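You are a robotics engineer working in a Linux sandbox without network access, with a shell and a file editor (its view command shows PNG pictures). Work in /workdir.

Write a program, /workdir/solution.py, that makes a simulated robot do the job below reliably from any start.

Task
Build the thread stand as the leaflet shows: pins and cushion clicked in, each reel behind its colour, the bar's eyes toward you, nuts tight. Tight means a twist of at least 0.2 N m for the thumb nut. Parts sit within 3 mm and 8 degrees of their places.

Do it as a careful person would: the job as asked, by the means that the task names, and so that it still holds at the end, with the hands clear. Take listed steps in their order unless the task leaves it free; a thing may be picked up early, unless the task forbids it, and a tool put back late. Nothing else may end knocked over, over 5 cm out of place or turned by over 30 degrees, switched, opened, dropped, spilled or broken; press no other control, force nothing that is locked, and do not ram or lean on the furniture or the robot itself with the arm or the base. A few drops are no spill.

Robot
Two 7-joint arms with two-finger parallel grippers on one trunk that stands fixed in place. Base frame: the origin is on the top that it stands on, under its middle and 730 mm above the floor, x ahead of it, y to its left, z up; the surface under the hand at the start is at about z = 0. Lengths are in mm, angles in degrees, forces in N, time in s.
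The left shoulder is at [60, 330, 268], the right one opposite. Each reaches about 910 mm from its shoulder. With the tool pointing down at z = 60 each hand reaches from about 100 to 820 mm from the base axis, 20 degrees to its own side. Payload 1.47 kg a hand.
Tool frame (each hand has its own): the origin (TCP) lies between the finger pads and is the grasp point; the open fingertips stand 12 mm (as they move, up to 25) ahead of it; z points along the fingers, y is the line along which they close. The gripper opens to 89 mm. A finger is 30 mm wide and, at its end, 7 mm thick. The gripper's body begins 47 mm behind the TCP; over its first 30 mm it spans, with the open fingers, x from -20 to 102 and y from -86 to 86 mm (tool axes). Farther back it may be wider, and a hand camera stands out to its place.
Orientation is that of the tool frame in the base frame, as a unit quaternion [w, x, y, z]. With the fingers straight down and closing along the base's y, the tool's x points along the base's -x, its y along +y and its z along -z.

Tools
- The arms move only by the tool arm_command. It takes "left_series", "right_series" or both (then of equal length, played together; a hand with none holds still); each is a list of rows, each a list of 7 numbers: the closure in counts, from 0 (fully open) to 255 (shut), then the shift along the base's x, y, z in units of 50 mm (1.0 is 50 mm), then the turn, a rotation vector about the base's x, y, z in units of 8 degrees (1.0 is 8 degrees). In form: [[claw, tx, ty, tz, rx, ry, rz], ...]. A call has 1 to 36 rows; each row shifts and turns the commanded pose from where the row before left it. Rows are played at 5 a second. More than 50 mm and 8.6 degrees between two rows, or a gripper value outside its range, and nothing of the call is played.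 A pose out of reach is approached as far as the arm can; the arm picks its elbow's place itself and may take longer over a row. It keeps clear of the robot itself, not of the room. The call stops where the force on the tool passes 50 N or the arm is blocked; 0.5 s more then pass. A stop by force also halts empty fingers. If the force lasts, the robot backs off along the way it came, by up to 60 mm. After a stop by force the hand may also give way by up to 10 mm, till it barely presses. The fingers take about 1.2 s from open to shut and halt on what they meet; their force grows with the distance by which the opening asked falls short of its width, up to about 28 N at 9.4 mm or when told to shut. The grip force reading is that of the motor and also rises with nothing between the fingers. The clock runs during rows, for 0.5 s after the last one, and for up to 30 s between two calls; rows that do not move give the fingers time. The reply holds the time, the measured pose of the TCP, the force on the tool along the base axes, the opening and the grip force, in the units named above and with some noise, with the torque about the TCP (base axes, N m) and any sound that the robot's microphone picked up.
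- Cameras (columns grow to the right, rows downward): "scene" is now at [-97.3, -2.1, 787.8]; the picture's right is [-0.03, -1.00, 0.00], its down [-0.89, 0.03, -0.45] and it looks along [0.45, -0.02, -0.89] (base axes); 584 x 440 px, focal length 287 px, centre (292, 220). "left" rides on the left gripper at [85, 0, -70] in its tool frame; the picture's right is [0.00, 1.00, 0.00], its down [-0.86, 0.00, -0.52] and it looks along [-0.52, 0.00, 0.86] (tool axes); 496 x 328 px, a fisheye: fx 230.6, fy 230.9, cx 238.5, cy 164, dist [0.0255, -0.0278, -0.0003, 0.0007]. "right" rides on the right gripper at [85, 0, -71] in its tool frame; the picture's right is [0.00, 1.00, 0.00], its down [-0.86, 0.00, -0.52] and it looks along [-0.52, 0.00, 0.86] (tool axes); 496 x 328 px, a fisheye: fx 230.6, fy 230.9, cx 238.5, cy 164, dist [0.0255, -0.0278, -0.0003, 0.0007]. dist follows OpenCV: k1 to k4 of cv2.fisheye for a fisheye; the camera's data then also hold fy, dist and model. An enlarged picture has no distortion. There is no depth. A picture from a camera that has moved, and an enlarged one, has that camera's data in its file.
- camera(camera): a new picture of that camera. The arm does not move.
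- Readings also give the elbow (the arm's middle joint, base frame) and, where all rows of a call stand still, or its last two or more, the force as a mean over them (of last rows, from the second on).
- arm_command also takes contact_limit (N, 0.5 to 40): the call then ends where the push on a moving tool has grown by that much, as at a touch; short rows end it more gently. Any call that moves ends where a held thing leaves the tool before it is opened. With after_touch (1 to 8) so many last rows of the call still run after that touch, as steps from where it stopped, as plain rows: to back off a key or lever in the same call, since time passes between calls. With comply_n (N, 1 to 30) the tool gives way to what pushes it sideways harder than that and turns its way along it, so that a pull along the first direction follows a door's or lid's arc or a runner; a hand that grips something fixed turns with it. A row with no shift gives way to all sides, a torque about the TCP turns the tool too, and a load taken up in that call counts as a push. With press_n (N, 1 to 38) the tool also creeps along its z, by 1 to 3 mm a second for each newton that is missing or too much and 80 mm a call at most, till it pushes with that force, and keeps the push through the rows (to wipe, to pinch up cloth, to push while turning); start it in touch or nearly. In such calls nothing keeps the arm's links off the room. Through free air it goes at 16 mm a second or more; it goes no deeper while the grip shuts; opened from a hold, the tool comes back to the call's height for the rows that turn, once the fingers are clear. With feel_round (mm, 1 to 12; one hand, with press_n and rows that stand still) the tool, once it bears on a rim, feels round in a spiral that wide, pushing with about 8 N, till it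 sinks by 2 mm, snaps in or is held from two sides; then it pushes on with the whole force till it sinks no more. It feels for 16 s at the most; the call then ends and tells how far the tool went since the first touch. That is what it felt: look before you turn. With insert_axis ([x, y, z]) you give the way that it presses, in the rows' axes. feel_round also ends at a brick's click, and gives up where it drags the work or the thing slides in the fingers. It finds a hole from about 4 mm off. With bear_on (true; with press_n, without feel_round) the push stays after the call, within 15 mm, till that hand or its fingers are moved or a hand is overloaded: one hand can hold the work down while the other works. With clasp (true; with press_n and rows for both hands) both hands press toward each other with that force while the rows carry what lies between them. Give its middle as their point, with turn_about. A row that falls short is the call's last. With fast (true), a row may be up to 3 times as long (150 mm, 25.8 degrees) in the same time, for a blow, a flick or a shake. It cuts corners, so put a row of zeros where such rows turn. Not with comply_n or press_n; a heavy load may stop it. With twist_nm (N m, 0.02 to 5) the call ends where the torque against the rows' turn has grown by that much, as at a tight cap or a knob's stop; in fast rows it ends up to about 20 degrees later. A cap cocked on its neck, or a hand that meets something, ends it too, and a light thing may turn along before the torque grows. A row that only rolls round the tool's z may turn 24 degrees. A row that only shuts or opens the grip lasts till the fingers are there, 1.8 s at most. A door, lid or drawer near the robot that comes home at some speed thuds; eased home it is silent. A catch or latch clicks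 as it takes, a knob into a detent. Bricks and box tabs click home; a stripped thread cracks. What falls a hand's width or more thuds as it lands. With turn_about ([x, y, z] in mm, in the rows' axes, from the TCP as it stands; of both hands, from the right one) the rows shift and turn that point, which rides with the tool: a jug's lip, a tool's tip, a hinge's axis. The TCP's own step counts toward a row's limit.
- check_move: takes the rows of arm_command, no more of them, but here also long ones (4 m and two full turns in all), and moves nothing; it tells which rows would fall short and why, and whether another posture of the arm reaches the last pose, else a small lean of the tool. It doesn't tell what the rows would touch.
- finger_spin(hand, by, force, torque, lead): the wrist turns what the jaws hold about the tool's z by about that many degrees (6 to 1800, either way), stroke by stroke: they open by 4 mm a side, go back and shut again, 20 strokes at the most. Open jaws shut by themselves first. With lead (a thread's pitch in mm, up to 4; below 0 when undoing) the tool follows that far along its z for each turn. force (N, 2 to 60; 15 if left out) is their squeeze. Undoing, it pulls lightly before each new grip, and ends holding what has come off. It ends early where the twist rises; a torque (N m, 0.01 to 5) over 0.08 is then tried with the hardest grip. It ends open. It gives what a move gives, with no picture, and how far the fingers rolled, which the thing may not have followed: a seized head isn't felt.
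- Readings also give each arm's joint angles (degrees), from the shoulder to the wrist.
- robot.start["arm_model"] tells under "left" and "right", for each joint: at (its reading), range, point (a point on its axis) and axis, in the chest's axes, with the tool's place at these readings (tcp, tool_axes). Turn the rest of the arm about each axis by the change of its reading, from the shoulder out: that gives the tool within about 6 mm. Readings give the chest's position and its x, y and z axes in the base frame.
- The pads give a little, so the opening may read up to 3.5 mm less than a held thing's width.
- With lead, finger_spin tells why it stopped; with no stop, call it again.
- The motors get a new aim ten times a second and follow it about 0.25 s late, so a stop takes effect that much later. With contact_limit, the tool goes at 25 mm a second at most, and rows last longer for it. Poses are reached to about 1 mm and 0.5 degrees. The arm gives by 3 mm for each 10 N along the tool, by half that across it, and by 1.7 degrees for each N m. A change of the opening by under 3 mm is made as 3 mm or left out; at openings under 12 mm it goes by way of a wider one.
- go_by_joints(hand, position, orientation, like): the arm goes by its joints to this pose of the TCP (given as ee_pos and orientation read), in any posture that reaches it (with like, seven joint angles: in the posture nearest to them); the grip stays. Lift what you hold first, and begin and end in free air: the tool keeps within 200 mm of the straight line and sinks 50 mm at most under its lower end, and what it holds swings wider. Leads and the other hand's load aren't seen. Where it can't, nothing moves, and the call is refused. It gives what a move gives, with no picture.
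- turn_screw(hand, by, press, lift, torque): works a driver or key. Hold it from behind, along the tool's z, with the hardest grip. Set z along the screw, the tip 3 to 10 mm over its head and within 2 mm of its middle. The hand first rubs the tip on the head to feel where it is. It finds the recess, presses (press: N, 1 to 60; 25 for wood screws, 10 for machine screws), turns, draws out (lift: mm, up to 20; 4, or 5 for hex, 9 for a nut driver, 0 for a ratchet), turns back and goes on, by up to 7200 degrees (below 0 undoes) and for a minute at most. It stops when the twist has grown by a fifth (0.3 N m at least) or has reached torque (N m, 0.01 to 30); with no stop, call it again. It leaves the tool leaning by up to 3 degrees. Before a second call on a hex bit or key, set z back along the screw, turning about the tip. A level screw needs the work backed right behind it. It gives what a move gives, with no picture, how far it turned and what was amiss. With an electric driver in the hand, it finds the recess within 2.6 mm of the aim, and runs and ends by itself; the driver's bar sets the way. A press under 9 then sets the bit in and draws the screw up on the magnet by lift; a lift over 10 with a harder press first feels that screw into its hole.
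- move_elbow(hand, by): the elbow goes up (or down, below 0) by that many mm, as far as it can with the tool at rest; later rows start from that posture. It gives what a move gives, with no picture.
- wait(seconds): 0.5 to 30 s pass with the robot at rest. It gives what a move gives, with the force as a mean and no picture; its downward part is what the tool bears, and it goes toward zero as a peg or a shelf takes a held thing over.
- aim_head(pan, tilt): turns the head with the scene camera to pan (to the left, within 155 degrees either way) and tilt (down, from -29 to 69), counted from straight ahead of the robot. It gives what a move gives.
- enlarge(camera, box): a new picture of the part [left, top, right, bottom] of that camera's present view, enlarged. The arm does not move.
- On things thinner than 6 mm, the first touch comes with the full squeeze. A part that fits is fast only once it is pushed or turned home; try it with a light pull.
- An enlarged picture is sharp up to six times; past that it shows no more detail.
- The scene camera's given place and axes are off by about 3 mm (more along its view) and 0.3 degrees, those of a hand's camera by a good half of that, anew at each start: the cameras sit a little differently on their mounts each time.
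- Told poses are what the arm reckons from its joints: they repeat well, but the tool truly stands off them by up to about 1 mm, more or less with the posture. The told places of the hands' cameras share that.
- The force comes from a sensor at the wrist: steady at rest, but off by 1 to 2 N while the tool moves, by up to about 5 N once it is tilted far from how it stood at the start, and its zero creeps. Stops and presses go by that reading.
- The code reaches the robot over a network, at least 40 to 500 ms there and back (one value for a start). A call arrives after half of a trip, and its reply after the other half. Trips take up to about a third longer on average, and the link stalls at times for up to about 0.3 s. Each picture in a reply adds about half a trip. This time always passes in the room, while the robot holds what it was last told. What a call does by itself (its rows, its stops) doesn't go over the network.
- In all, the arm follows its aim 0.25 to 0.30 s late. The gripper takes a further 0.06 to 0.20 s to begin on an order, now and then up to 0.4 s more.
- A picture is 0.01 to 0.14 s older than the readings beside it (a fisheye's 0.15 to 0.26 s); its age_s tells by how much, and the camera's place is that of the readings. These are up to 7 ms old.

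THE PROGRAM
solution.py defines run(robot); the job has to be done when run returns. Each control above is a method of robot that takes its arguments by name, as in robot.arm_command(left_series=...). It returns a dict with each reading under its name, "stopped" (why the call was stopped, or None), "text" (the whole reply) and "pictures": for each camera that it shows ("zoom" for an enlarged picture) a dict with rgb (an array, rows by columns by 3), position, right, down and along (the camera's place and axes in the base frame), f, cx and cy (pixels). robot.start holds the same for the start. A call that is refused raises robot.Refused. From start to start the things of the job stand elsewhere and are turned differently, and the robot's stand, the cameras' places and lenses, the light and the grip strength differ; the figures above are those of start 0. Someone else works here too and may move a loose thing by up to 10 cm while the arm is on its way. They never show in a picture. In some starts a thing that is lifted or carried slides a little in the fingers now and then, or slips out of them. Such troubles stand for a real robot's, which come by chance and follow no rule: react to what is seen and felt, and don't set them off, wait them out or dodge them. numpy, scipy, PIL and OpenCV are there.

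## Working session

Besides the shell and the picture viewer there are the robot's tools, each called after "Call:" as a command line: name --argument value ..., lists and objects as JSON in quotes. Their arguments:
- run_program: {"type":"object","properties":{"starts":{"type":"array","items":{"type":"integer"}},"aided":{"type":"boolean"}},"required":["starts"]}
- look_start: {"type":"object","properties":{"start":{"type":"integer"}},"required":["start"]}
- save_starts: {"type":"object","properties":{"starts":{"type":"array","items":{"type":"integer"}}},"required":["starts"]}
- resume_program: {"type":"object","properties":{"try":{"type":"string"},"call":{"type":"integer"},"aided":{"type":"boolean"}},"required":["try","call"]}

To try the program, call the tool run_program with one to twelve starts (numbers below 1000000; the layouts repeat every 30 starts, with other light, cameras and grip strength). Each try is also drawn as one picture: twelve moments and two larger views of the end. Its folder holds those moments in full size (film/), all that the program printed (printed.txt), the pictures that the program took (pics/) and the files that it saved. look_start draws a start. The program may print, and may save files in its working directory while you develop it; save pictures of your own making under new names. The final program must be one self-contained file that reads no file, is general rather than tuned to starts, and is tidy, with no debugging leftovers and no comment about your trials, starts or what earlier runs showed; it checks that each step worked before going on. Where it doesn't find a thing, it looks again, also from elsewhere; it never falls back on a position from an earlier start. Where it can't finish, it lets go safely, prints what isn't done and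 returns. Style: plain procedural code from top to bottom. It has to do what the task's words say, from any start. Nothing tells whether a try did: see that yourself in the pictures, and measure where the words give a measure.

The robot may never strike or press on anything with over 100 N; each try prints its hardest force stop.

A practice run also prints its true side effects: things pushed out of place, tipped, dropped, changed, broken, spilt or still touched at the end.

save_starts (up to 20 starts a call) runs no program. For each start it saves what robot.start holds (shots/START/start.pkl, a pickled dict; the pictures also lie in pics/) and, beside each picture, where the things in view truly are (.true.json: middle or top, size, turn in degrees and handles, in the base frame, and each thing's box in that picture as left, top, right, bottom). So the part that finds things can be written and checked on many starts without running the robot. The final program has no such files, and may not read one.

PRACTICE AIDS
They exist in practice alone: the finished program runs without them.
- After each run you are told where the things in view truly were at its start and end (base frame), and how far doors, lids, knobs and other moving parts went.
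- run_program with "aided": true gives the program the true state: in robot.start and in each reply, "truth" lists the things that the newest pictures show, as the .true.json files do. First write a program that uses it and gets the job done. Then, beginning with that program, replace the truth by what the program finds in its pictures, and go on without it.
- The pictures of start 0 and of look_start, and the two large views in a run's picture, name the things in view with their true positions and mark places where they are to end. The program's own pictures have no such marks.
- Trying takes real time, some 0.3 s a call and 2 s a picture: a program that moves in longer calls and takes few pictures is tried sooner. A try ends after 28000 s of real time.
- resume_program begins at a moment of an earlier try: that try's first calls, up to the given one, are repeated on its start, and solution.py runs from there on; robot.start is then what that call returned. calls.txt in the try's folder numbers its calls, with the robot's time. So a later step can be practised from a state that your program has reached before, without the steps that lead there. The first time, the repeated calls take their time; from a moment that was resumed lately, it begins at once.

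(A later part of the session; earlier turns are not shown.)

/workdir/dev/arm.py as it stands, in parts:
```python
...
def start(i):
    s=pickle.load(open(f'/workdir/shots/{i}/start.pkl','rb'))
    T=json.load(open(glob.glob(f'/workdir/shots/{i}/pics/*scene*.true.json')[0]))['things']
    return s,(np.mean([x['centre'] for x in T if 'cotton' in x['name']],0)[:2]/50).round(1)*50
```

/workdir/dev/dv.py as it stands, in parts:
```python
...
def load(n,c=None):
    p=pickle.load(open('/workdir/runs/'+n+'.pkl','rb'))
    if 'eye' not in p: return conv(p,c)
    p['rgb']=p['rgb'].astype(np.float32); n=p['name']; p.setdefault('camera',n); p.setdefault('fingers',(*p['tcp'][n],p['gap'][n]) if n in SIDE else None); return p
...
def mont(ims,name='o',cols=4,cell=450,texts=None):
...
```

```bash
cd /workdir && cat src/g_hand.py src/h_run.py
```

```text
# ---------------------------------------------------------------- room for the hand

def obstacles(without=None):
    """Points on the robot's own columns, on the base, on the parts that sit on it and on the loose parts."""
    columns = [ring(radius, (x, y, z), 12)[:, :3] for x, y, radius in COLUMNS for z in range(20, 400, 40)]
    parts = [surface(part['kind'], part['place'], part['rot']) for part in things + seated() if part is not without]
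    return np.vstack(columns + [surface('base', *state['base'])] + parts)


def clearance(points, place, rot, gap):
    """How far these points stay from the fingers, their brackets, the gripper's body, the camera and the wrist."""
    x, y, z = ((points - place) @ rot).T
    boxes = [(-15, 15, gap / 2 + 7, TIP), (-15, 15, gap / 2 + 17, TIP - 22),
             (-20, 20, max(50, gap / 2 + 42), TIP - 59), (-20, 102, 50, -47), (-55, 102, 60, -90)]
    return min(np.max([back - x, x - front, np.abs(y) - side, z - end], 0).min() for back, front, side, end in boxes)


def room_at(pose, gap, points):
    """The clearance of the hand on its way down to a pose (place, yaw, lean)."""
    return min(clearance(points, pose[0] + up * UP, tool_rot(*pose[1:]), gap) for up in (0, 25, 50))


def roomiest(hand, poses, gap, points, rims=()):
    """Of these poses, the one that leaves most room, suits the arm best and is least like those that have failed."""
    def merit(pose):
        place, yaw, lean = pose
        roll = wrist_strain(hand, place, yaw)
        cramped = max(0, np.linalg.norm(wrist_shift(hand, place - WRIST * tool_rot(yaw, lean)[:, 2])) - 8)
        balked = sum(max(0, 1 - abs(wrap(2 * (yaw - other))) / 90) + (abs(wrap(yaw - other)) < 40)
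                     + max(0, 1 - np.linalg.norm(place - at) / 20) for at, other in state['balked'])
        effort = 0.01 * roll + 0.5 * max(roll - 135, 0) + 0.2 * abs(lean) + cramped
        on_rim = np.clip(2 - room_at(pose, gap, rims), 0, 10) if len(rims) else 0
        return min(room_at(pose, gap, points), 9) - 0.7 * on_rim - effort - 5 * balked

    return max(poses, key=merit)


# ---------------------------------------------------------------- taking a part

def holds(hand, width=None):
    """Whether the shut fingers have something between them, and of this width if one is given."""
    gap = finger_gap(hand)
    return aims[hand]['claw'] == 255 and gap > 2.5 and (width is None or abs(gap - width + 1) < 3.2)


def slant_for(thing):
    """The angle between a part's top and the palm at which it is taken: 0, 90 or 180."""
    return int(np.digitize(-thing['rot'][2, 2], [-0.64, 0.7])) * 90


def by_foot(thing):
    """Whether a part is taken by its foot: if that points up, or if it lies where there is room for it."""
    slant = slant_for(thing)
    return slant == 180 or (slant == 90 and np.linalg.norm(thing['place'] - on_base(LAY_BY)) < 40)


def grip_pose(hand, thing, yaw, aside=0):
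    """The pose that takes an upright part, so far aside of the pads' middle; it leans where the wrist has no room."""
    shift = wrist_shift(hand, thing['place'])
    lean = float(np.clip(np.linalg.norm(shift) / 4.6 / np.cos(np.radians(yaw - heading(shift))), -23, 8))
    tips = thing['place'] + (PARTS[thing['kind']]['grip'] - TIP) * UP
    return tips - tool_rot(yaw, lean) @ [np.clip(aside - 0.3 * lean, -8, 8), 0, TIP], yaw, lean


def fallen_grips(thing, yaw):
    """The poses that take a fallen part with this yaw; one that lies may be taken anywhere along it, and askew."""
    kind, axis, slant = thing['kind'], thing['rot'][:, 2], slant_for(thing)
    toward = tool_rot(yaw)[:, 0] @ axis
    square = float(np.clip(np.copysign(slant, toward) - np.degrees(np.arctan2(toward, axis[2])), -20, 20))
    if slant != 90:
        choices = [(FALLS[kind]['foot'] if slant else PARTS[kind]['grip'] - TIP, 0)]
    elif by_foot(thing):
        choices = [(FALLS[kind]['foot'] - 15, 0)]
    else:
        choices = [(share * PARTS[kind]['half'], askew)
                   for share in (0, 0.2, -0.1, 0.4, 0.6, 0.8) for askew in (0, -15, 15, 30)]
    poses = []
    for along, askew in choices:
        lean, pads = square + askew, [-0.3 * askew, 0, TIP - 7 * (slant == 90)]
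        if -24 < lean < 36:
            poses.append((thing['place'] + along * axis - tool_rot(yaw, lean) @ pads, yaw, lean))
    return poses


def round_about(thing):
    """The obstacles round a part, without what a fallen one may rest on."""
    points = obstacles(thing)
    return points if upright(thing) else points[points[:, 2] > thing['place'][2] - 2]


def by_rim(thing):
    """Whether the fingers might come down on a rim that was seen beside an upright part."""
    low = thing['place'][2] + PARTS[thing['kind']]['grip'] - TIP < RIM - 4
    return low and any(np.linalg.norm((point - thing['place'])[:2]) < 32 for point in thing.get('rims', []))


def best_grip(hand, thing):
    """The roomiest grip with no neighbour before the camera; for the bar, one that suits the wrist all the way."""
    kind, axis = thing['kind'], thing['rot'][:, 2]
    if kind == 'bar':
        ends = (thing['place'], heading(thing['rot'][:, 0])), (state['base'][0], heading(state['base'][1][:, 0]))
        flip = min((0, 180), key=lambda flip: max(wrist_strain(hand, place, yaw + flip) for place, yaw in ends))
        return grip_pose(hand, thing, ends[0][1] + flip)
    ways = [thing['place'] - other['place'] for other in things if other is not thing]
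    blocked = [heading(way) for way in ways if np.linalg.norm(way) < 60]
    yaws = [yaw for yaw in range(0, 360, 6) if all(abs(wrap(yaw - other)) > 9 for other in blocked)]
    if upright(thing):
        asides = (0, -8, 8) if by_rim(thing) else (0,)
        poses = [grip_pose(hand, thing, yaw, aside) for aside in asides for yaw in yaws]
    else:
        yaws = yaws if axis[2] < -0.999 else (heading(axis), heading(-axis))
        poses = [pose for yaw in yaws for pose in fallen_grips(thing, yaw)]
    return roomiest(hand, poses, PARTS[kind]['opening'], round_about(thing), thing.get('rims', ()))


def look_closely(hand, thing):
    """Hover over a part and find it in the hand's camera. The pose that takes it, or None if it is not there."""
    kind, part = thing['kind'], PARTS[thing['kind']]
    hover = part['half'] + TIP - part['grip'] + (65 if kind == 'bar' else 22)
    for _ in range(4):
        place, yaw, lean = best_grip(hand, thing)
        found = {'score': 0}
        if travel(hand, place + hover * UP, yaw, lean):
            span = thing['rot'] @ ([115, 0, 0] if kind == 'bar' else part['half'] * (0.6 if upright(thing) else 1) * UP)
            pic = look(hand, [thing['place'] - span, thing['place'] + span], 36)
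            found = fit_any_way(pic, thing)
        if found['score'] < 0.4:
            state['balked'].append((place, yaw))
            state['missed'].append(thing['place'])
            return None
        moved = np.linalg.norm((found['place'] - thing['place'])[:2])
        thing.update(place=found['place'], rot=found['rot'], sight=found['sight'])
        if thing['doubtful'] and not len(thing.get('rims', ())):
            thing['rims'] = rims_round(pic, thing['place'], things + seated() + [thing])
        plain = upright(thing) and kind != 'bar' and not by_rim(thing)
        pose = grip_pose(hand, thing, yaw) if plain else best_grip(hand, thing)
        if moved < 8 and abs(wrap(pose[1] - yaw)) < 20:
            return pose
    return None


def take(hand, thing):
    """Shut the fingers on a part. True if they hold it."""
    kind, part = thing['kind'], PARTS[thing['kind']]
    set_gap(part['opening'], hand)
    pose = look_closely(hand, thing)
    if pose is None:
        return False
    state['balked'].append(pose[:2])
    if not upright(thing) and room_at(pose, part['opening'], round_about(thing)) < -1.5 * len(state['balked']):
        return False
    state['touched'].add(kind)
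    if not move(hand, pose[0] + (part['half'] + TIP - part['grip'] + 10) * UP, *pose[1:], contact_limit=6):
        return False
    settle(hand)
    state['unladen'] = load_on(hand)
    if not move(hand, pose[0], step=40 if upright(thing) else 2, contact_limit=4):
        if tool_pose(hand)[0][2] > pose[0][2] + (14 if slant_for(thing) == 90 else 6.5):
            return False
        move(hand, aims[hand]['place'] + UP)
    set_gap(0, hand)
    place, rot = tool_pose(hand)
    state['held'] = (thing['place'] - place) @ rot * [1, 0, 1], rot.T @ thing['rot']
    state['taken'] = place, *pose[1:]
    if holds(hand, (FALLS if by_foot(thing) else PARTS)[kind]['width']):
        return True
    if not holds(hand):
        state['missed'].append(thing['place'])
    set_gap(part['opening'], hand)
    return False


def lift(hand, thing):
    """Lift what was taken, unless it is caught on something or too heavy for a part. True if it came."""
    place = aims[hand]['place']
    if move(hand, place + 14 * UP, contact_limit=8) and holds(hand) and load_on(hand) < state['unladen'] + 1.7:
        things[:] = [other for other in things if other is not thing]
        return True
    if holds(hand):
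        state['missed'].append(thing['place'])
        move(hand, place, contact_limit=3)
    set_gap(PARTS[thing['kind']]['opening'], hand)
    return False


def put_back(hand, kind):
    """Set a held part down where it was taken; if the arm does not get there, lower it where it is."""
    place, yaw, lean = state['taken']
    if not any(travel(hand, place + 40 * UP, yaw, lean) for _ in range(2)):
        place = np.array([*aims[hand]['place'][:2], TIP])
    move(hand, place - 2 * UP, contact_limit=3)
    set_gap(PARTS[kind]['opening'], hand)


def held_slant():
    """How far the held part's top is turned from the palm toward the camera."""
    axis = state['held'][1][:, 2]
    return float(np.degrees(np.arctan2(axis[0], -axis[2])))


def lay_by(hand, thing):
    """Lay a part that was taken lying on the clear table before the base. True if it lies there."""
    part, (offset, turn) = PARTS[thing['kind']], state['held']
    middle, lean = on_base(LAY_BY) + part['width'] / 2 * UP, held_slant() - np.copysign(90, held_slant())
    state['balked'] = []
    poses = [(middle - tool_rot(yaw, lean) @ offset, yaw, lean) for yaw in range(0, 360, 6)]
    place, yaw, lean = roomiest(hand, poses, part['opening'], obstacles())
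    if not (travel(hand, place + 30 * UP, yaw, lean) and holds(hand)):
        return False
    move(hand, place - 3 * UP, step=8, contact_limit=2)
    set_gap(part['opening'], hand)
    thing.update(place=middle, rot=tool_rot(yaw, lean) @ turn, views=[], rims=())
    return True


def hand_over(giver, taker, kind):
    """Pass a part that is held by its foot to the other hand, which takes it by its top. True if that hand has it."""
    part, (offset, turn), slant = PARTS[kind], state['held'], held_slant()
    yaw = np.copysign(90, slant) * SIDE[giver]
    giving, taking = tool_rot(yaw, slant / 2), tool_rot(yaw, -slant / 2)
    fingers = (np.array([(x, 0, z) for x in (-15, 15) for z in np.arange(TIP, -20, -1)]) - offset) @ giving.T @ taking
    depth = max(part['grip'], TIP + 2.5 - fingers[np.abs(fingers[:, 0]) < 19, 2].min(initial=TIP))
    set_gap(part['opening'], taker)
    if (travel(giver, MEETING - giving @ offset, yaw, slant / 2) and holds(giver)
            and swing(taker, MEETING - (depth + 70) * taking[:, 2], yaw, -slant / 2)):
        move(taker, MEETING - (depth + part['half'] + 12) * taking[:, 2])
        settle(giver)
        settle(taker)
        move(taker, MEETING - depth * taking[:, 2], step=4, contact_limit=3)
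        set_gap(0, taker)
        if holds(taker) and finger_gap(taker) < part['width'] + 2.5:
            place, rot = tool_pose(taker)
            state['held'] = (MEETING - place) @ rot * [1, 0, 1], rot.T @ giving @ turn
            set_gap(part['opening'], giver)
            move(giver, aims[giver]['place'] - 70 * giving[:, 2])
            park(giver, out=90)
            move(taker, [*MEETING[:2], TRAVEL], lean=0.0)
            return holds(taker)
        set_gap(part['opening'], taker)
        move(taker, aims[taker]['place'] - 70 * taking[:, 2])
    park(taker, out=90)
    return False


def top_free(thing):
    """Whether the other hand can get at the top of a fallen part that is held."""
    offset, turn = state['held']
    length = PARTS[thing['kind']]['half'] + (offset - [0, 0, TIP - 7]) @ turn[:, 2] - 15
    return by_foot(thing) or (length > 19 and abs(held_slant()) > 80)


def set_right(hand, thing):
    """Lift a part that was taken and, if it had fallen, get hold of its top. The hand that then has it, or None."""
    lifted = lift(hand, thing)
    if lifted and slant_for(thing) and not top_free(thing):
        lifted = lay_by(hand, thing) and take(hand, thing) and lift(hand, thing)
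    if lifted and not slant_for(thing):
        return hand
    if lifted and top_free(thing) and hand_over(hand, OTHER[hand], thing['kind']):
        return OTHER[hand]
    return None


# ---------------------------------------------------------------- placing a part

def held_in(pic, kind, offset, turn):
    """The likeliest pose of a held part in its hand's picture, if it may have slid and tilted between the pads."""
    def merit(found):
        slid, tilted = (found['place'] - place) @ rot[:, 0] - offset[0], turn_between(rot @ turn, found['rot'])
        return found['score'] - 0.012 * abs(slid) - 0.003 * np.linalg.norm(tilted)

    place, rot, _ = pic['fingers']
    patch = np.array([(x, 0, z) for x in np.arange(-10, 10, 0.5) for z in np.arange(0, 4, 0.5)])
    guesses = []
    for tilt in (0, -5, 5, -11, 11, -18, 18):
        pose = rot @ spin([0, tilt, 0]) @ turn
        for z in np.arange(max(offset[2] - 24, PARTS[kind]['grip'] - 12), TIP + PARTS[kind]['half'] - 6, 4):
            places = place + (patch + z * UP) @ rot.T
            scores = scan(pic, kind, pose, places, 0.5)
            guesses.append((scores.max() - 0.003 * abs(tilt), places[scores.argmax()], pose))
    fits = [fit(pic, kind, *guess[1:], [2, 0.2, 2, 0, 2, 0], rot, (10, 6, 4, 3, 2))
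            for guess in sorted(guesses, key=lambda guess: -guess[0])[:6]]
    return max(fits, key=merit)


def measure_held(hand, kind):
    """Find how the part sits between the fingers; it counts as slid or tilted only where the picture shows that."""
    place, rot = tool_pose(hand)
    offset, turn = state['held']
    half = PARTS[kind]['half']
    ends = [(-115, 0, 0), (90, 0, 0)] if kind == 'bar' else [(0, 0, -half), (0, 0, 0.7 * half)]
    pic = dict(look(hand, place + (offset + np.array(ends) @ turn.T) @ rot.T, 28), holding=True)
    slack = [1, 0.2, 1, 0, 0.2, 0.3 * (kind == 'bar')]
    stayed = fit(pic, kind, place + rot @ offset, rot @ turn, slack, rot, (16, 10, 6, 4, 3, 2))
    moved = held_in(pic, kind, offset, turn)
    best = moved if moved['score'] > max(0.42, stayed['score'] + 0.07) else stayed
    if best['score'] > 0.36:
        state['held'] = (best['place'] - place) @ rot, rot.T @ best['rot']
    return best['score'] > 0.36


def measure_base(hand, seat):
    """Find the base in the hand's camera, about where it was. True if it shows there.

    The held bar hides both posts, so what that picture tells is averaged with what was known.
    """
    hidden = seat['kind'] in ('bar', 'nut')
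    pic = look(hand, on_base(np.vstack([CORNERS * [0.8, 1, 1], seat['at']])), 10)
    found = base_in(pic, [3, 3, 0 if hidden else 1, 0, 0, 1])
    if found['score'] < (0.33 if hidden else 0.5) or abs(found['place'][2]) > 2.5:
        return False
    place, rot = state['base']
    share = 0.35 if seat['kind'] == 'bar' and np.linalg.norm(found['place'] - place) < 3 else 1
    state['base'] = place + share * (found['place'] - place), spin(share * turn_between(rot, found['rot'])) @ rot
    return True


def seated_pose(kind, middle, yaw):
    """The pose with about this yaw that puts the held part upright with its middle there."""
    offset, turn = state['held']
    lean = float(np.clip(held_slant(), -30, 30))
    if kind == 'bar':
        yaw += wrap(heading(state['base'][1][:, 0]) - heading(tool_rot(yaw, lean) @ turn[:, 0]))
    half = PARTS[kind]['half']
    return middle - half * UP - tool_rot(yaw, lean) @ (offset - half * turn[:, 2]), yaw, lean


def bring(hand, seat):
    """Carry the held part over its seat. True if it is there."""
    kind, part, middle = seat['kind'], PARTS[seat['kind']], on_base(seat['at'])
    points = obstacles()
    points = points[np.linalg.norm((points - middle)[:, :2], axis=1) > 10]
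    poses = [seated_pose(kind, middle, yaw) for yaw in range(0, 360, 6)]
    place, yaw, lean = roomiest(hand, poses, part['opening'], points)
    if not travel(hand, place + (part['entry'] + 28) * UP, yaw, lean):
        state['balked'].append((place, yaw))
        measure_held(hand, kind)
        return False
    return holds(hand)


def press(hand, force, rows=3, **feeling):
    """Press straight down, if asked after feeling round for the hole."""
    call('arm_command', **{hand + '_series': still(hand, rows)}, press_n=force, insert_axis=[0, 0, -1], **feeling)
    take_aim(hand)


def off_seat(hand, seat):
    """The way from the seat to the held part's middle."""
    place, rot = tool_pose(hand)
    return place + rot @ state['held'][0] - on_base(seat['at'])


def lower(hand, seat, nudge):
    """Line the part up and lower it to its seat, slowly where it enters. True unless it met something too early."""
    kind, entry = seat['kind'], PARTS[seat['kind']]['entry']
    measure_held(hand, kind)
    place, yaw, lean = seated_pose(kind, on_base(seat['at']) + nudge, aims[hand]['yaw'])
    if move(hand, place + (entry + 4) * UP, yaw, lean, contact_limit=4):
        settle(hand)
        rows = rows_to(hand, place + (entry - 5) * UP, step=1.2) + rows_to(hand, place - 3 * UP)
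        play({hand: rows}, contact_limit=3)
    short = off_seat(hand, seat)[2]
    if short > entry + 3.5:
        offset, turn = state['held']
        state['held'] = offset + [0, 0, min(short - entry, TIP + PARTS[kind]['half'] - 3 - offset[2])], turn
    return short <= entry + (-6 if kind == 'bar' else 3.5) and holds(hand)


def click_in(hand, seat):
    """Press a pin or the cushion into its hole; with no click, set it straight and press again. True if it is in."""
    straight = aims[hand]['place']
    press(hand, 28, feel_round=4)
    if state['clicked'] or not measure_held(hand, seat['kind']):
        return state['clicked']
    off, tilt = off_seat(hand, seat), tool_pose(hand)[1] @ state['held'][1]
    if off[2] > 6 or np.linalg.norm(off[:2]) > 4 or tilt[2, 2] < np.cos(np.radians(7)):
        return False
    move(hand, [*straight[:2], aims[hand]['place'][2]], step=1)
    press(hand, 30, rows=10)
    return True


def insert(hand, seat):
    """Press the part on into its seat. True if it is in; the bar must be on both posts."""
    kind, entry = seat['kind'], PARTS[seat['kind']]['entry']
    if kind in ('pin', 'cushion'):
        return click_in(hand, seat)
    if kind == 'bar':
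        press(hand, 10, rows=8)
        if off_seat(hand, seat)[2] > 1.5:
            measure_held(hand, kind)
        cocked = abs((tool_pose(hand)[1] @ state['held'][1])[2, 0]) * BAR_HOLES[1, 0]
        return off_seat(hand, seat)[2] + cocked < entry - 5
    if off_seat(hand, seat)[2] > (entry - 2.2 if kind == 'nut' else 2.5):
        press(hand, 10, feel_round=4)
    return off_seat(hand, seat)[2] < entry - 2.2


def enter(hand, seat):
    """Get the part into its seat. The bar would cock if pressed on a post's tip: it is tried lightly in a spiral."""
    nudges = [0.85 * np.sqrt(k) * spin(137.5 * k * UP)[0] for k in range(14 if seat['kind'] == 'bar' else 1)]
    return any(holds(hand) and lower(hand, seat, nudge) and insert(hand, seat) for nudge in nudges)


def press_home(hand, seat):
    """Press a part that stands in its seat home with the shut fingers. True if it clicked or is all the way down."""
    part = PARTS[seat['kind']]
    top = on_base(seat['at']) + (part['half'] + TIP) * UP
    move(hand, top + (part['entry'] + 6) * UP, lean=0.0)
    set_gap(0, hand)
    move(hand, top - 3 * UP, step=2, contact_limit=3)
    press(hand, 30, rows=10)
    home = state['clicked'] or tool_pose(hand)[0][2] < top[2] + 1
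    move(hand, top + (part['entry'] + 9) * UP)
    set_gap(part['opening'], hand)
    return home


def screw_down(hand, seat):
    """Turn the nut till it is tight; one that is held askew or shallowly is gripped afresh. True if the twist rose."""
    part = PARTS['nut']
    if np.linalg.norm(state['held'][0] - [0, 0, part['grip']]) > 2.5 or abs(aims[hand]['lean']) > 4:
        over = on_base(seat['at']) + (off_seat(hand, seat)[2] + part['grip']) * UP
        set_gap(part['opening'], hand)
        move(hand, over, lean=0.0, contact_limit=4)
        settle(hand)
        set_gap(0, hand)
    for _ in range(7):
        stopped = call('finger_spin', hand=hand, by=1800, force=20, torque=0.3, lead=1.0)['stopped']
        if stopped:
            break
    aims[hand]['claw'] = closure(finger_gap(hand))
    take_aim(hand)
    return 'torque asked' in str(stopped)


def sits(seat, camera):
    """Whether a camera shows the part home in its seat."""
    found = part_in(seat, camera)
    return found is not None and np.linalg.norm(found['place'] - on_base(seat['at'])) < 3


def finish_seat(hand, seat):
    """Make a part that has entered its seat fast and let go. True if it has clicked, or is seen to sit."""
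    kind, part = seat['kind'], PARTS[seat['kind']]
    fast = kind != 'nut' or screw_down(hand, seat)
    set_gap(part['opening'], hand)
    rise(hand, seat['at'][2] + part['half'] + TIP + 20)
    if kind in ('pin', 'cushion'):
        return state['clicked'] or press_home(hand, seat)
    if fast and sits(seat, hand):
        return True
    if kind == 'bar':
        press_home(hand, seat)
    return fast and find_base(table_pictures()) and sits(seat, 'scene')


def place_part(hand, seat):
    """Put the held part in its seat; where the hand does not see the base, the head looks for it. True if it sits."""
    state['balked'], base_known = [], False
    for _ in range(8):
        if bring(hand, seat):
            if not (measure_base(hand, seat) or base_known):
                base_known = find_base(table_pictures())
            elif enter(hand, seat):
                return finish_seat(hand, seat)
        if not holds(hand):
            break
    return False


# ---------------------------------------------------------------- the job

def attempt(seat):
    """Fetch the part for a seat and put it there, or go on with one that has already entered it. True if it sits."""
    if part_for(seat) is None and not survey(seat):
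        return False
    entered = part_in(seat, 'scene') if seat['tried'] else None
    thing = entered or part_for(seat)
    if thing is None:
        state['missed'].clear()
        return False
    hand = 'left' if thing['place'][1] > 0 else 'right'
    park(OTHER[hand], out=90)
    state['clicked'] = False
    if not take(hand, thing):
        return False
    seat['tried'] = True
    if entered and insert(hand, seat):
        return finish_seat(hand, seat)
    holder = set_right(hand, thing)
    return holder is not None and place_part(holder, seat)


def fill(seat, attempts):
    """Try to fill a seat; after any trouble, set down what is held and look at everything afresh. True if it sits."""
    state.update(balked=[], missed=[])
    for _ in range(attempts):
        try:
            if attempt(seat):
                return True
        except state['robot'].Refused:
            for hand in SIDE:
                take_aim(hand)
        for hand in filter(holds, SIDE):
            put_back(hand, seat['kind'])
        things.clear()
    return False


def build():
    """Fill the seats kind by kind; a seat that gives trouble waits till the others of its kind are done."""
    for kind in PARTS:
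        for attempts in (2, 3, 7):
            for seat in open_seats(kind):
                seat['done'] = fill(seat, attempts)
        if open_seats(kind):
            return


def withdraw():
    """Lower what a hand still holds till it touches, let go, and take both hands aside."""
    for hand in SIDE:
        take_aim(hand)
        if holds(hand):
            move(hand, [*aims[hand]['place'][:2], TIP], contact_limit=3)
            set_gap(finger_gap(hand) + 20, hand)
    park(*SIDE)


def begin(robot):
    state.clear()
    state.update({
        'robot': robot,
        'reading': robot.start,     # the latest readings
        'cameras': {},              # each camera's lens, mount and correction
        'base': None,               # the base's place and rotation
        'farthest': TABLE[1][0],    # the x of the farthest part; the wall cabinet hangs beyond it
        'spots': [],                # where parts were clearly seen to stand ready
        'first tiles': [],          # the table as first seen, to tell what has changed
        'first things': [],         # the loose parts in those pictures
        'touched': set(),           # the kinds of part that a hand has gone for
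        'missed': [],               # where the part for the present seat was sought in vain
        'balked': [],               # the places and yaws that have been tried for it
        'held': None,               # the held part's place and rotation in its tool's frame
        'taken': None,              # the pose in which it was taken
        'unladen': 0.0,             # the load on the tool just before that
        'clicked': False,           # whether it has been heard to click in
    })
    things.clear()
    seats[:] = [{'kind': kind, 'at': at, 'done': False, 'tried': False}
                for kind, part in PARTS.items() for at in part['seats']]
    for hand in SIDE:
        aims[hand] = {'claw': 0.0}
        take_aim(hand)
    note_cameras()


def run(robot):
    begin(robot)
    prepared = False
    try:
        prepared = unfold_arms() and prepare_base()
        if prepared:
            build()
    except robot.Refused as refusal:
        print('The robot refused a call:', refusal)
    withdraw()
    missing = ([] if prepared else ['base facing the robot']) + [seat['kind'] for seat in seats if not seat['done']]
    print('Not done: ' + ', '.join(missing) if missing else 'The thread stand is built.')
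```

View /workdir/pics/o.png

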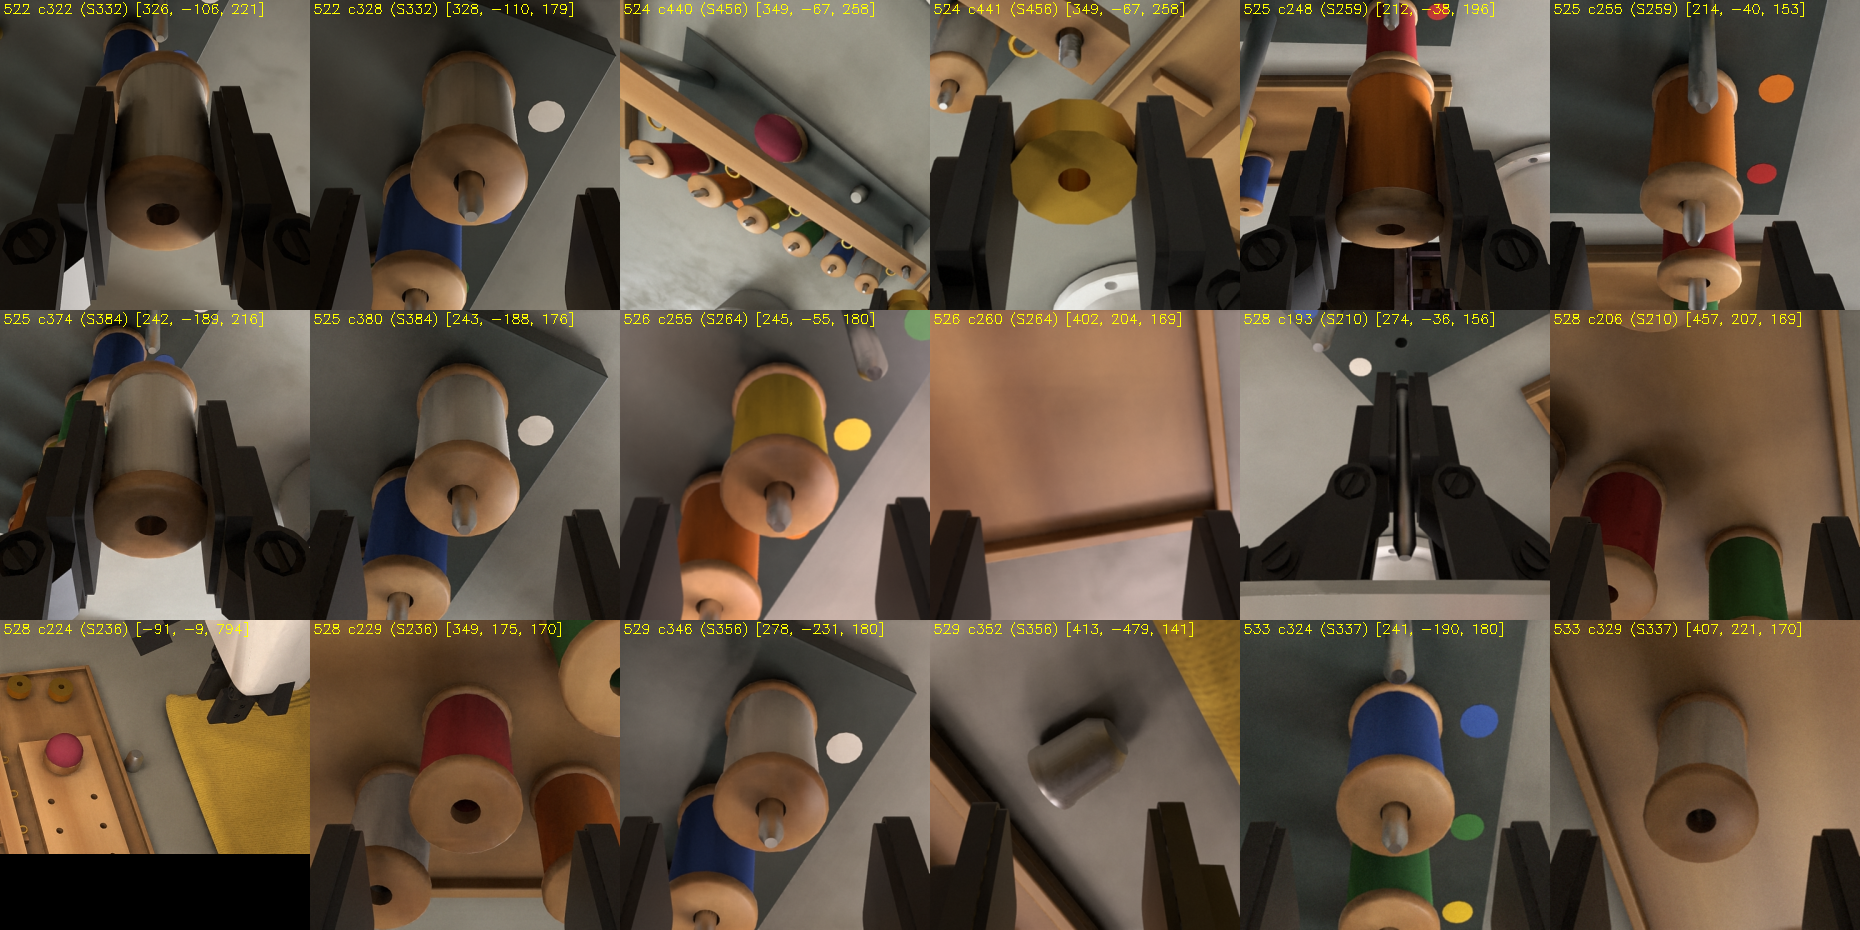

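```bash
cd /workdir && sed -n 415,492p runs/044_start524/calls.txt | awk '{printf "%s:%s ", $1,$4} END{print ""}'; sed -n 405,444p runs/044_start523/calls.txt | awk '{printf "%s:%s ", $1,$4} END{print ""}'; cat dev/dv.py | head -40
```

```text
415:enlarge 416:enlarge 417:arm_command 418:arm_command 419:arm_command 420:finger_spin 421:finger_spin 422:finger_spin 423:arm_command 424:arm_command 425:enlarge 426:arm_command 427:arm_command 428:go_by_joints 429:arm_command 430:enlarge 431:arm_command 432:arm_command 433:arm_command 434:arm_command 435:arm_command 436:arm_command 437:arm_command 438:go_by_joints 439:arm_command 440:enlarge 441:enlarge 442:arm_command 443:arm_command 444:arm_command 445:arm_command 446:arm_command 447:arm_command 448:finger_spin 449:finger_spin 450:finger_spin 451:arm_command 452:arm_command 453:go_by_joints 454:arm_command 455:go_by_joints 456:enlarge 457:enlarge 458:enlarge 459:enlarge 460:enlarge 461:enlarge 462:enlarge 463:enlarge 464:enlarge 465:enlarge 466:enlarge 467:enlarge 468:enlarge 469:enlarge 470:enlarge 471:go_by_joints 472:enlarge 473:enlarge 474:enlarge 475:go_by_joints 476:enlarge 477:go_by_joints 478:arm_command 479:go_by_joints 480:arm_command 481:enlarge 482:arm_command 483:arm_command 484:arm_command 485:arm_command 486:finger_spin 487:arm_command 488:arm_command 489:enlarge 490:go_by_joints 491:arm_command 492:go_by_joints 
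405:enlarge 406:arm_command 407:arm_command 408:arm_command 409:arm_command 410:arm_command 411:arm_command 412:finger_spin 413:finger_spin 414:finger_spin 415:arm_command 416:arm_command 417:enlarge 418:arm_command 419:arm_command 420:go_by_joints 421:arm_command 422:enlarge 423:arm_command 424:arm_command 425:arm_command 426:arm_command 427:arm_command 428:go_by_joints 429:arm_command 430:enlarge 431:enlarge 432:arm_command 433:arm_command 434:arm_command 435:arm_command 436:finger_spin 437:finger_spin 438:finger_spin 439:arm_command 440:arm_command 441:enlarge 442:go_by_joints 443:arm_command 444:go_by_joints 
import sys,pickle,glob,time,numpy as np,cv2
for _f in sorted(glob.glob('/workdir/src/[a-z]_*.py')): exec(compile(open(_f).read(),_f,'exec'))
np.set_printoptions(precision=2,suppress=True,linewidth=170)
def conv(raw,c=None):
    A=np.array([raw['right'],raw['down'],raw['along']],float).T; e=np.array(raw['position'],float)
    if c is not None: e=e+A@c[:3]; A=A@spin(c[3:6])
    return dict(rgb=raw['rgb'].astype(np.float32),eye=e,axes=A,f=raw['f'],centre=np.array([raw['cx'],raw['cy']],float),fields={},fingers=None,camera='scene',tcp=raw.get('tcp'))
def load(n,c=None):
    p=pickle.load(open('/workdir/runs/'+n+'.pkl','rb'))
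    if 'eye' not in p: return conv(p,c)
    p['rgb']=p['rgb'].astype(np.float32); n=p['name']; p.setdefault('camera',n); p.setdefault('fingers',(*p['tcp'][n],p['gap'][n]) if n in SIDE else None); return p
def truth(pic,name): return [(np.array(t['centre'],float),t['yaw'],t['tilt']) for t in (pic['truth'] or []) if t['name']==name]
def draw(pic,items,scale=2,crop=True):
    im=cv2.resize(pic['rgb'][:,:,::-1].astype(np.uint8),None,fx=scale,fy=scale,interpolation=cv2.INTER_CUBIC); U=[]
    for t in items:
        u=project(pic,open_outline(pic,t['kind'],t['place'],t['rot'])[0])*scale; U.append(u)
        for a in u: cv2.circle(im,(int(a[0]),int(a[1])),1 if crop else 0,(255,255,0),-1)
    if crop and U:
        U=np.vstack(U); c=(U.min(0)+U.max(0))/2; w=min((U.max(0)-U.min(0)).max()/2*1.15+8,700)
        im=cv2.getRectSubPix(im,(int(2*w),int(2*w)),(int(c[0]),int(c[1])))
    return im
def mont(ims,name='o',cols=4,cell=450,texts=None):
    out=[]
    for i,im in enumerate(ims):
        s=cell/max(im.shape[:2]); im=cv2.resize(im,None,fx=s,fy=s,interpolation=cv2.INTER_AREA if s<1 else cv2.INTER_CUBIC)
        if texts: cv2.putText(im,texts[i],(3,13),0,0.45,(0,255,255),1)
        out.append(im)
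    rows=[]
    for i in range(0,len(out),cols):
        H=max(m.shape[0] for m in out[i:i+cols]); row=np.zeros((H,cols*cell,3),np.uint8)
        for j,m in enumerate(out[i:i+cols]): row[:m.shape[0],j*cell:j*cell+m.shape[1]]=m
        rows.append(row)
    cv2.imwrite('/workdir/pics/'+name+'.png',np.vstack(rows))
```

```bash
cd /workdir && show(){ sed -n "$2,$3p" runs/044_start$1/calls.txt | awk -v s=$1 'BEGIN{printf "%s: ",s}{printf "%s:%s(%s) ", $1,substr($4,1,3),$2} END{print "\n"}'; }; show 522 322 334; show 525 248 290; show 525 374 386; show 526 255 266; show 528 204 262; show 529 346 400; show 533 324 375
cat > dev/seq.py <<'E'
import sys,glob,json,cv2,numpy as np
exec(open('/workdir/dev/dv.py').read())
ims=[];tx=[]
for a in sys.argv[1:]:
    d,lo,hi=a.split(':'); lo,hi=int(lo),int(hi)
    F=sorted(glob.glob(f'/workdir/runs/{d}/pics/*_zoom.png'),key=lambda f:int(f.split('/')[-1].split('_')[0])); J=[json.load(open(f[:-3]+'json')) for f in F]
    C=[int(l.split()[0]) for l in open(f'/workdir/runs/{d}/calls.txt') if 'enlarge' in l]
    for f,j,c in zip(F,J,C):
        if lo<=c<=hi and j['position'][2]<600:
            ims.append(cv2.imread(f)); tx.append(f"{d[-3:]} c{c} {np.round(j['position']).astype(int).tolist()}")
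mont(ims,cols=7,cell=265,texts=tx)
E
python dev/seq.py 044_start525:240:300 044_start528:200:275 044_start529:350:420 044_start533:324:375
```

```text
522: 322:enl(667.8) 323:arm(670.5) 324:arm(671.8) 325:arm(676.8) 326:arm(678.9) 327:arm(680.5) 328:enl(680.7) 329:arm(682.6) 330:go_(685.2) 331:go_(686.5) 332:enl(686.7) 333:enl(687.0) 334:enl(687.3) 

525: 248:enl(526.7) 249:arm(529.3) 250:arm(530.5) 251:arm(535.2) 252:arm(552.6) 253:arm(554.7) 254:arm(556.1) 255:enl(556.2) 256:arm(558.1) 257:go_(560.2) 258:go_(561.4) 259:enl(561.5) 260:enl(561.7) 261:enl(561.9) 262:enl(565.2) 263:enl(565.6) 264:enl(565.8) 265:enl(566.0) 266:enl(569.2) 267:enl(569.4) 268:enl(569.6) 269:enl(569.8) 270:enl(569.9) 271:enl(570.1) 272:enl(570.3) 273:enl(570.5) 274:enl(570.7) 275:enl(570.9) 276:enl(571.1) 277:enl(571.3) 278:go_(598.4) 279:enl(598.5) 280:enl(598.7) 281:enl(598.9) 282:go_(602.8) 283:enl(633.0) 284:go_(634.4) 285:arm(635.6) 286:go_(638.3) 287:arm(642.7) 288:enl(642.8) 289:arm(652.2) 290:arm(653.4) 

525: 374:enl(809.3) 375:arm(811.9) 376:arm(813.2) 377:arm(818.0) 378:arm(819.7) 379:arm(821.1) 380:enl(821.2) 381:arm(823.1) 382:go_(825.9) 383:go_(827.1) 384:enl(827.2) 385:enl(827.4) 386:enl(827.6) 

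526: 255:enl(639.6) 256:arm(641.7) 257:arm(643.9) 258:go_(646.2) 259:arm(651.9) 260:enl(652.4) 261:arm(660.6) 262:go_(663.7) 263:go_(665.3) 264:enl(665.8) 265:enl(666.7) 266:enl(667.5) 

528: 204:go_(459.3) 205:arm(464.7) 206:enl(465.1) 207:arm(477.2) 208:go_(480.2) 209:go_(481.6) 210:enl(481.9) 211:enl(482.3) 212:enl(482.8) 213:enl(486.8) 214:enl(487.2) 215:enl(487.7) 216:enl(488.2) 217:enl(488.7) 218:enl(489.2) 219:enl(489.6) 220:enl(490.1) 221:enl(490.6) 222:enl(491.1) 223:enl(491.6) 224:enl(492.1) 225:go_(517.6) 226:arm(519.0) 227:go_(520.8) 228:arm(526.2) 229:enl(526.5) 230:arm(528.6) 231:arm(530.0) 232:arm(531.7) 233:arm(533.7) 234:go_(535.2) 235:go_(536.6) 236:enl(536.9) 237:enl(537.4) 238:enl(537.9) 239:enl(543.1) 240:enl(543.5) 241:enl(544.0) 242:enl(544.5) 243:enl(545.0) 244:enl(545.5) 245:enl(545.9) 246:enl(546.4) 247:enl(546.9) 248:enl(547.4) 249:enl(547.9) 250:enl(548.3) 251:go_(571.7) 252:arm(573.2) 253:go_(575.8) 254:arm(581.2) 255:enl(581.5) 256:arm(583.6) 257:arm(585.0) 258:arm(586.5) 259:arm(589.2) 260:arm(591.3) 261:arm(593.0) 262:arm(595.1) 

529: 346:enl(731.2) 347:arm(733.2) 348:go_(736.4) 349:arm(738.2) 350:go_(741.4) 351:arm(747.9) 352:enl(748.1) 353:go_(755.7) 354:arm(757.7) 355:go_(760.5) 356:enl(760.7) 357:enl(761.0) 358:enl(761.3) 359:enl(765.8) 360:enl(766.2) 361:enl(766.5) 362:enl(766.8) 363:enl(767.2) 364:enl(767.5) 365:enl(767.9) 366:enl(768.2) 367:enl(768.5) 368:enl(768.9) 369:enl(769.2) 370:enl(769.6) 371:go_(800.9) 372:arm(802.3) 373:go_(806.1) 374:arm(812.9) 375:enl(813.1) 376:arm(815.3) 377:arm(816.6) 378:arm(820.2) 379:arm(822.1) 380:arm(823.8) 381:arm(826.0) 382:go_(829.2) 383:arm(836.4) 384:arm(838.7) 385:arm(840.4) 386:arm(841.8) 387:arm(844.0) 388:go_(845.3) 389:arm(852.2) 390:enl(852.4) 391:arm(854.5) 392:arm(855.8) 393:arm(859.4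) 394:arm(861.3) 395:arm(863.1) 396:arm(864.9) 397:arm(867.0) 398:go_(869.6) 399:go_(874.4) 400:arm(875.9) 

533: 324:enl(682.3) 325:arm(683.9) 326:arm(685.7) 327:go_(687.7) 328:arm(693.1) 329:enl(693.3) 330:arm(695.1) 331:arm(697.8) 332:arm(699.8) 333:arm(701.9) 334:arm(703.9) 335:go_(706.5) 336:go_(707.8) 337:enl(708.0) 338:enl(708.2) 339:enl(708.5) 340:enl(712.3) 341:enl(712.5) 342:enl(712.8) 343:enl(713.0) 344:enl(713.3) 345:enl(713.5) 346:enl(713.8) 347:enl(714.1) 348:enl(714.3) 349:enl(714.6) 350:enl(714.9) 351:enl(715.4) 352:go_(737.3) 353:arm(738.6) 354:go_(742.3) 355:arm(747.6) 356:enl(747.8) 357:arm(756.8) 358:arm(758.1) 359:arm(759.5) 360:arm(762.1) 361:arm(764.1) 362:arm(765.8) 363:arm(767.8) 364:go_(770.2) 365:arm(773.5) 366:enl(773.7) 367:enl(774.3) 368:arm(777.0) 369:arm(778.4) 370:arm(783.3) 371:arm(785.0) 372:arm(786.6) 373:enl(786.7) 374:arm(788.6) 375:go_(791.8) 
```

View /workdir/pics/o.png

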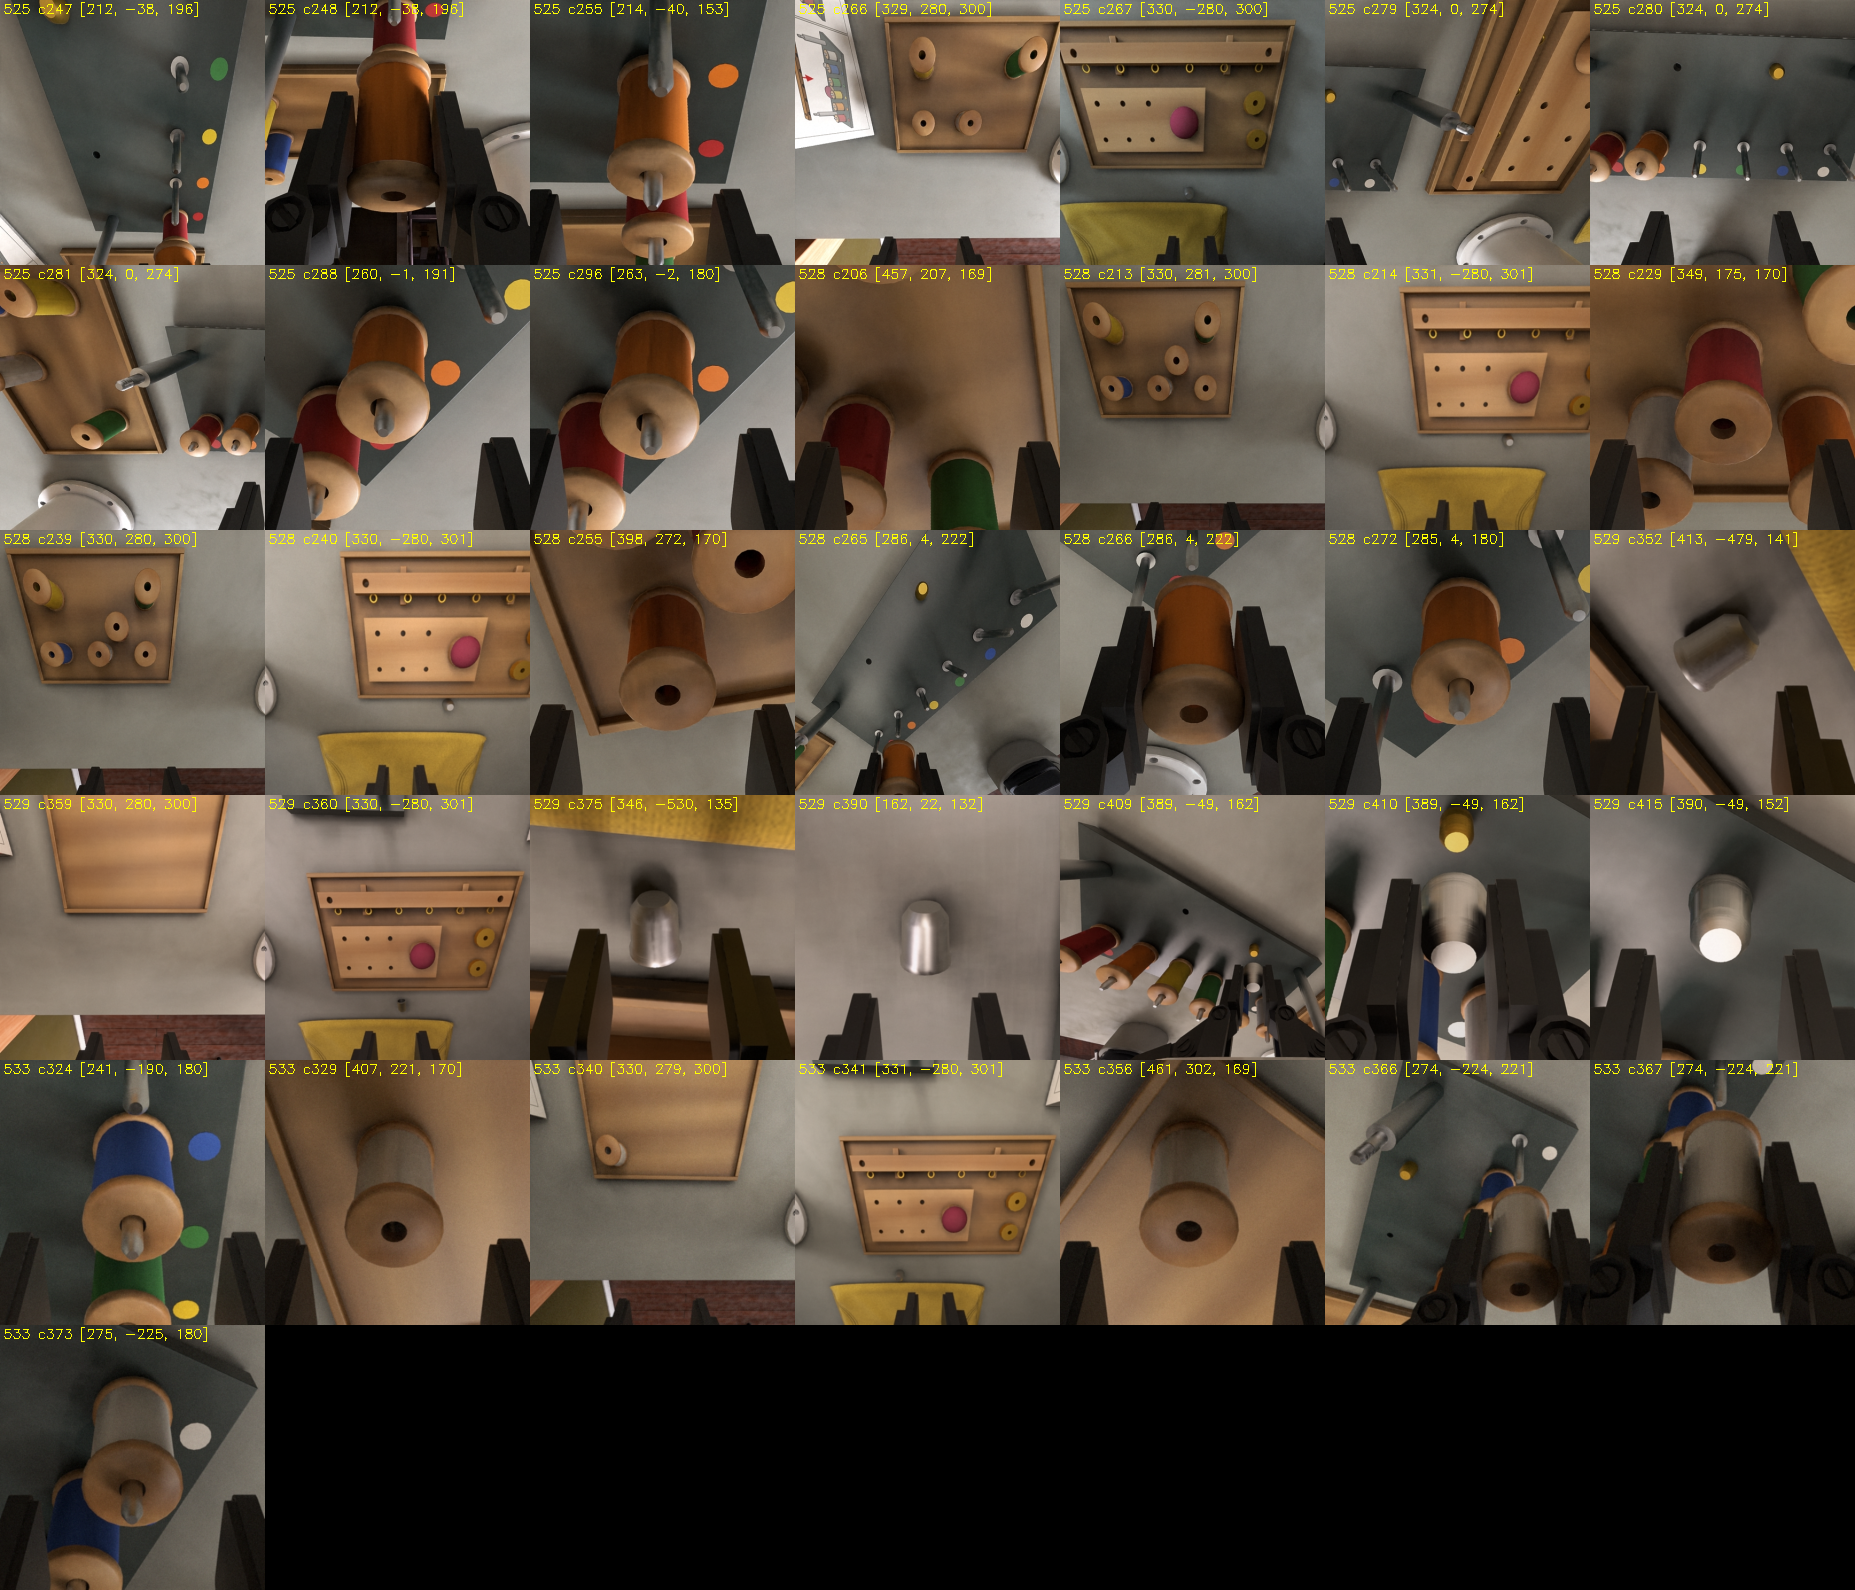

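```bash
cd /workdir && cat > solution.py <<'E'
def run(robot):
    print('BEFORE', robot.start['text'][:900])
    for _ in range(2):
        reply = robot.finger_spin(hand='right', by=1800, force=20, torque=0.3, lead=1.0)
        print('STOPPED', reply['stopped'])
        print(reply['text'][:900])
E
python - <<'E'
import glob
for d in sorted(glob.glob('/workdir/runs/044_start*')):
    k=[l.split()[3] for l in open(d+'/calls.txt')]
    s=''.join('e' if x=='enlarge' else '.' for x in k)
    import re
    print(d[-3:],[(m.start()+1,len(m.group())) for m in re.finditer('e{8,}',s)])
E
```

```text
522 [(60, 18), (332, 15)]
523 [(54, 18)]
524 [(69, 18), (456, 15)]
525 [(73, 18), (259, 19), (384, 15)]
526 [(54, 18), (264, 15)]
527 [(69, 18)]
528 [(54, 18), (210, 15), (236, 15)]
529 [(72, 18), (356, 15)]
530 [(69, 18)]
531 [(73, 18)]
532 [(58, 18)]
533 [(75, 18), (337, 15)]
```

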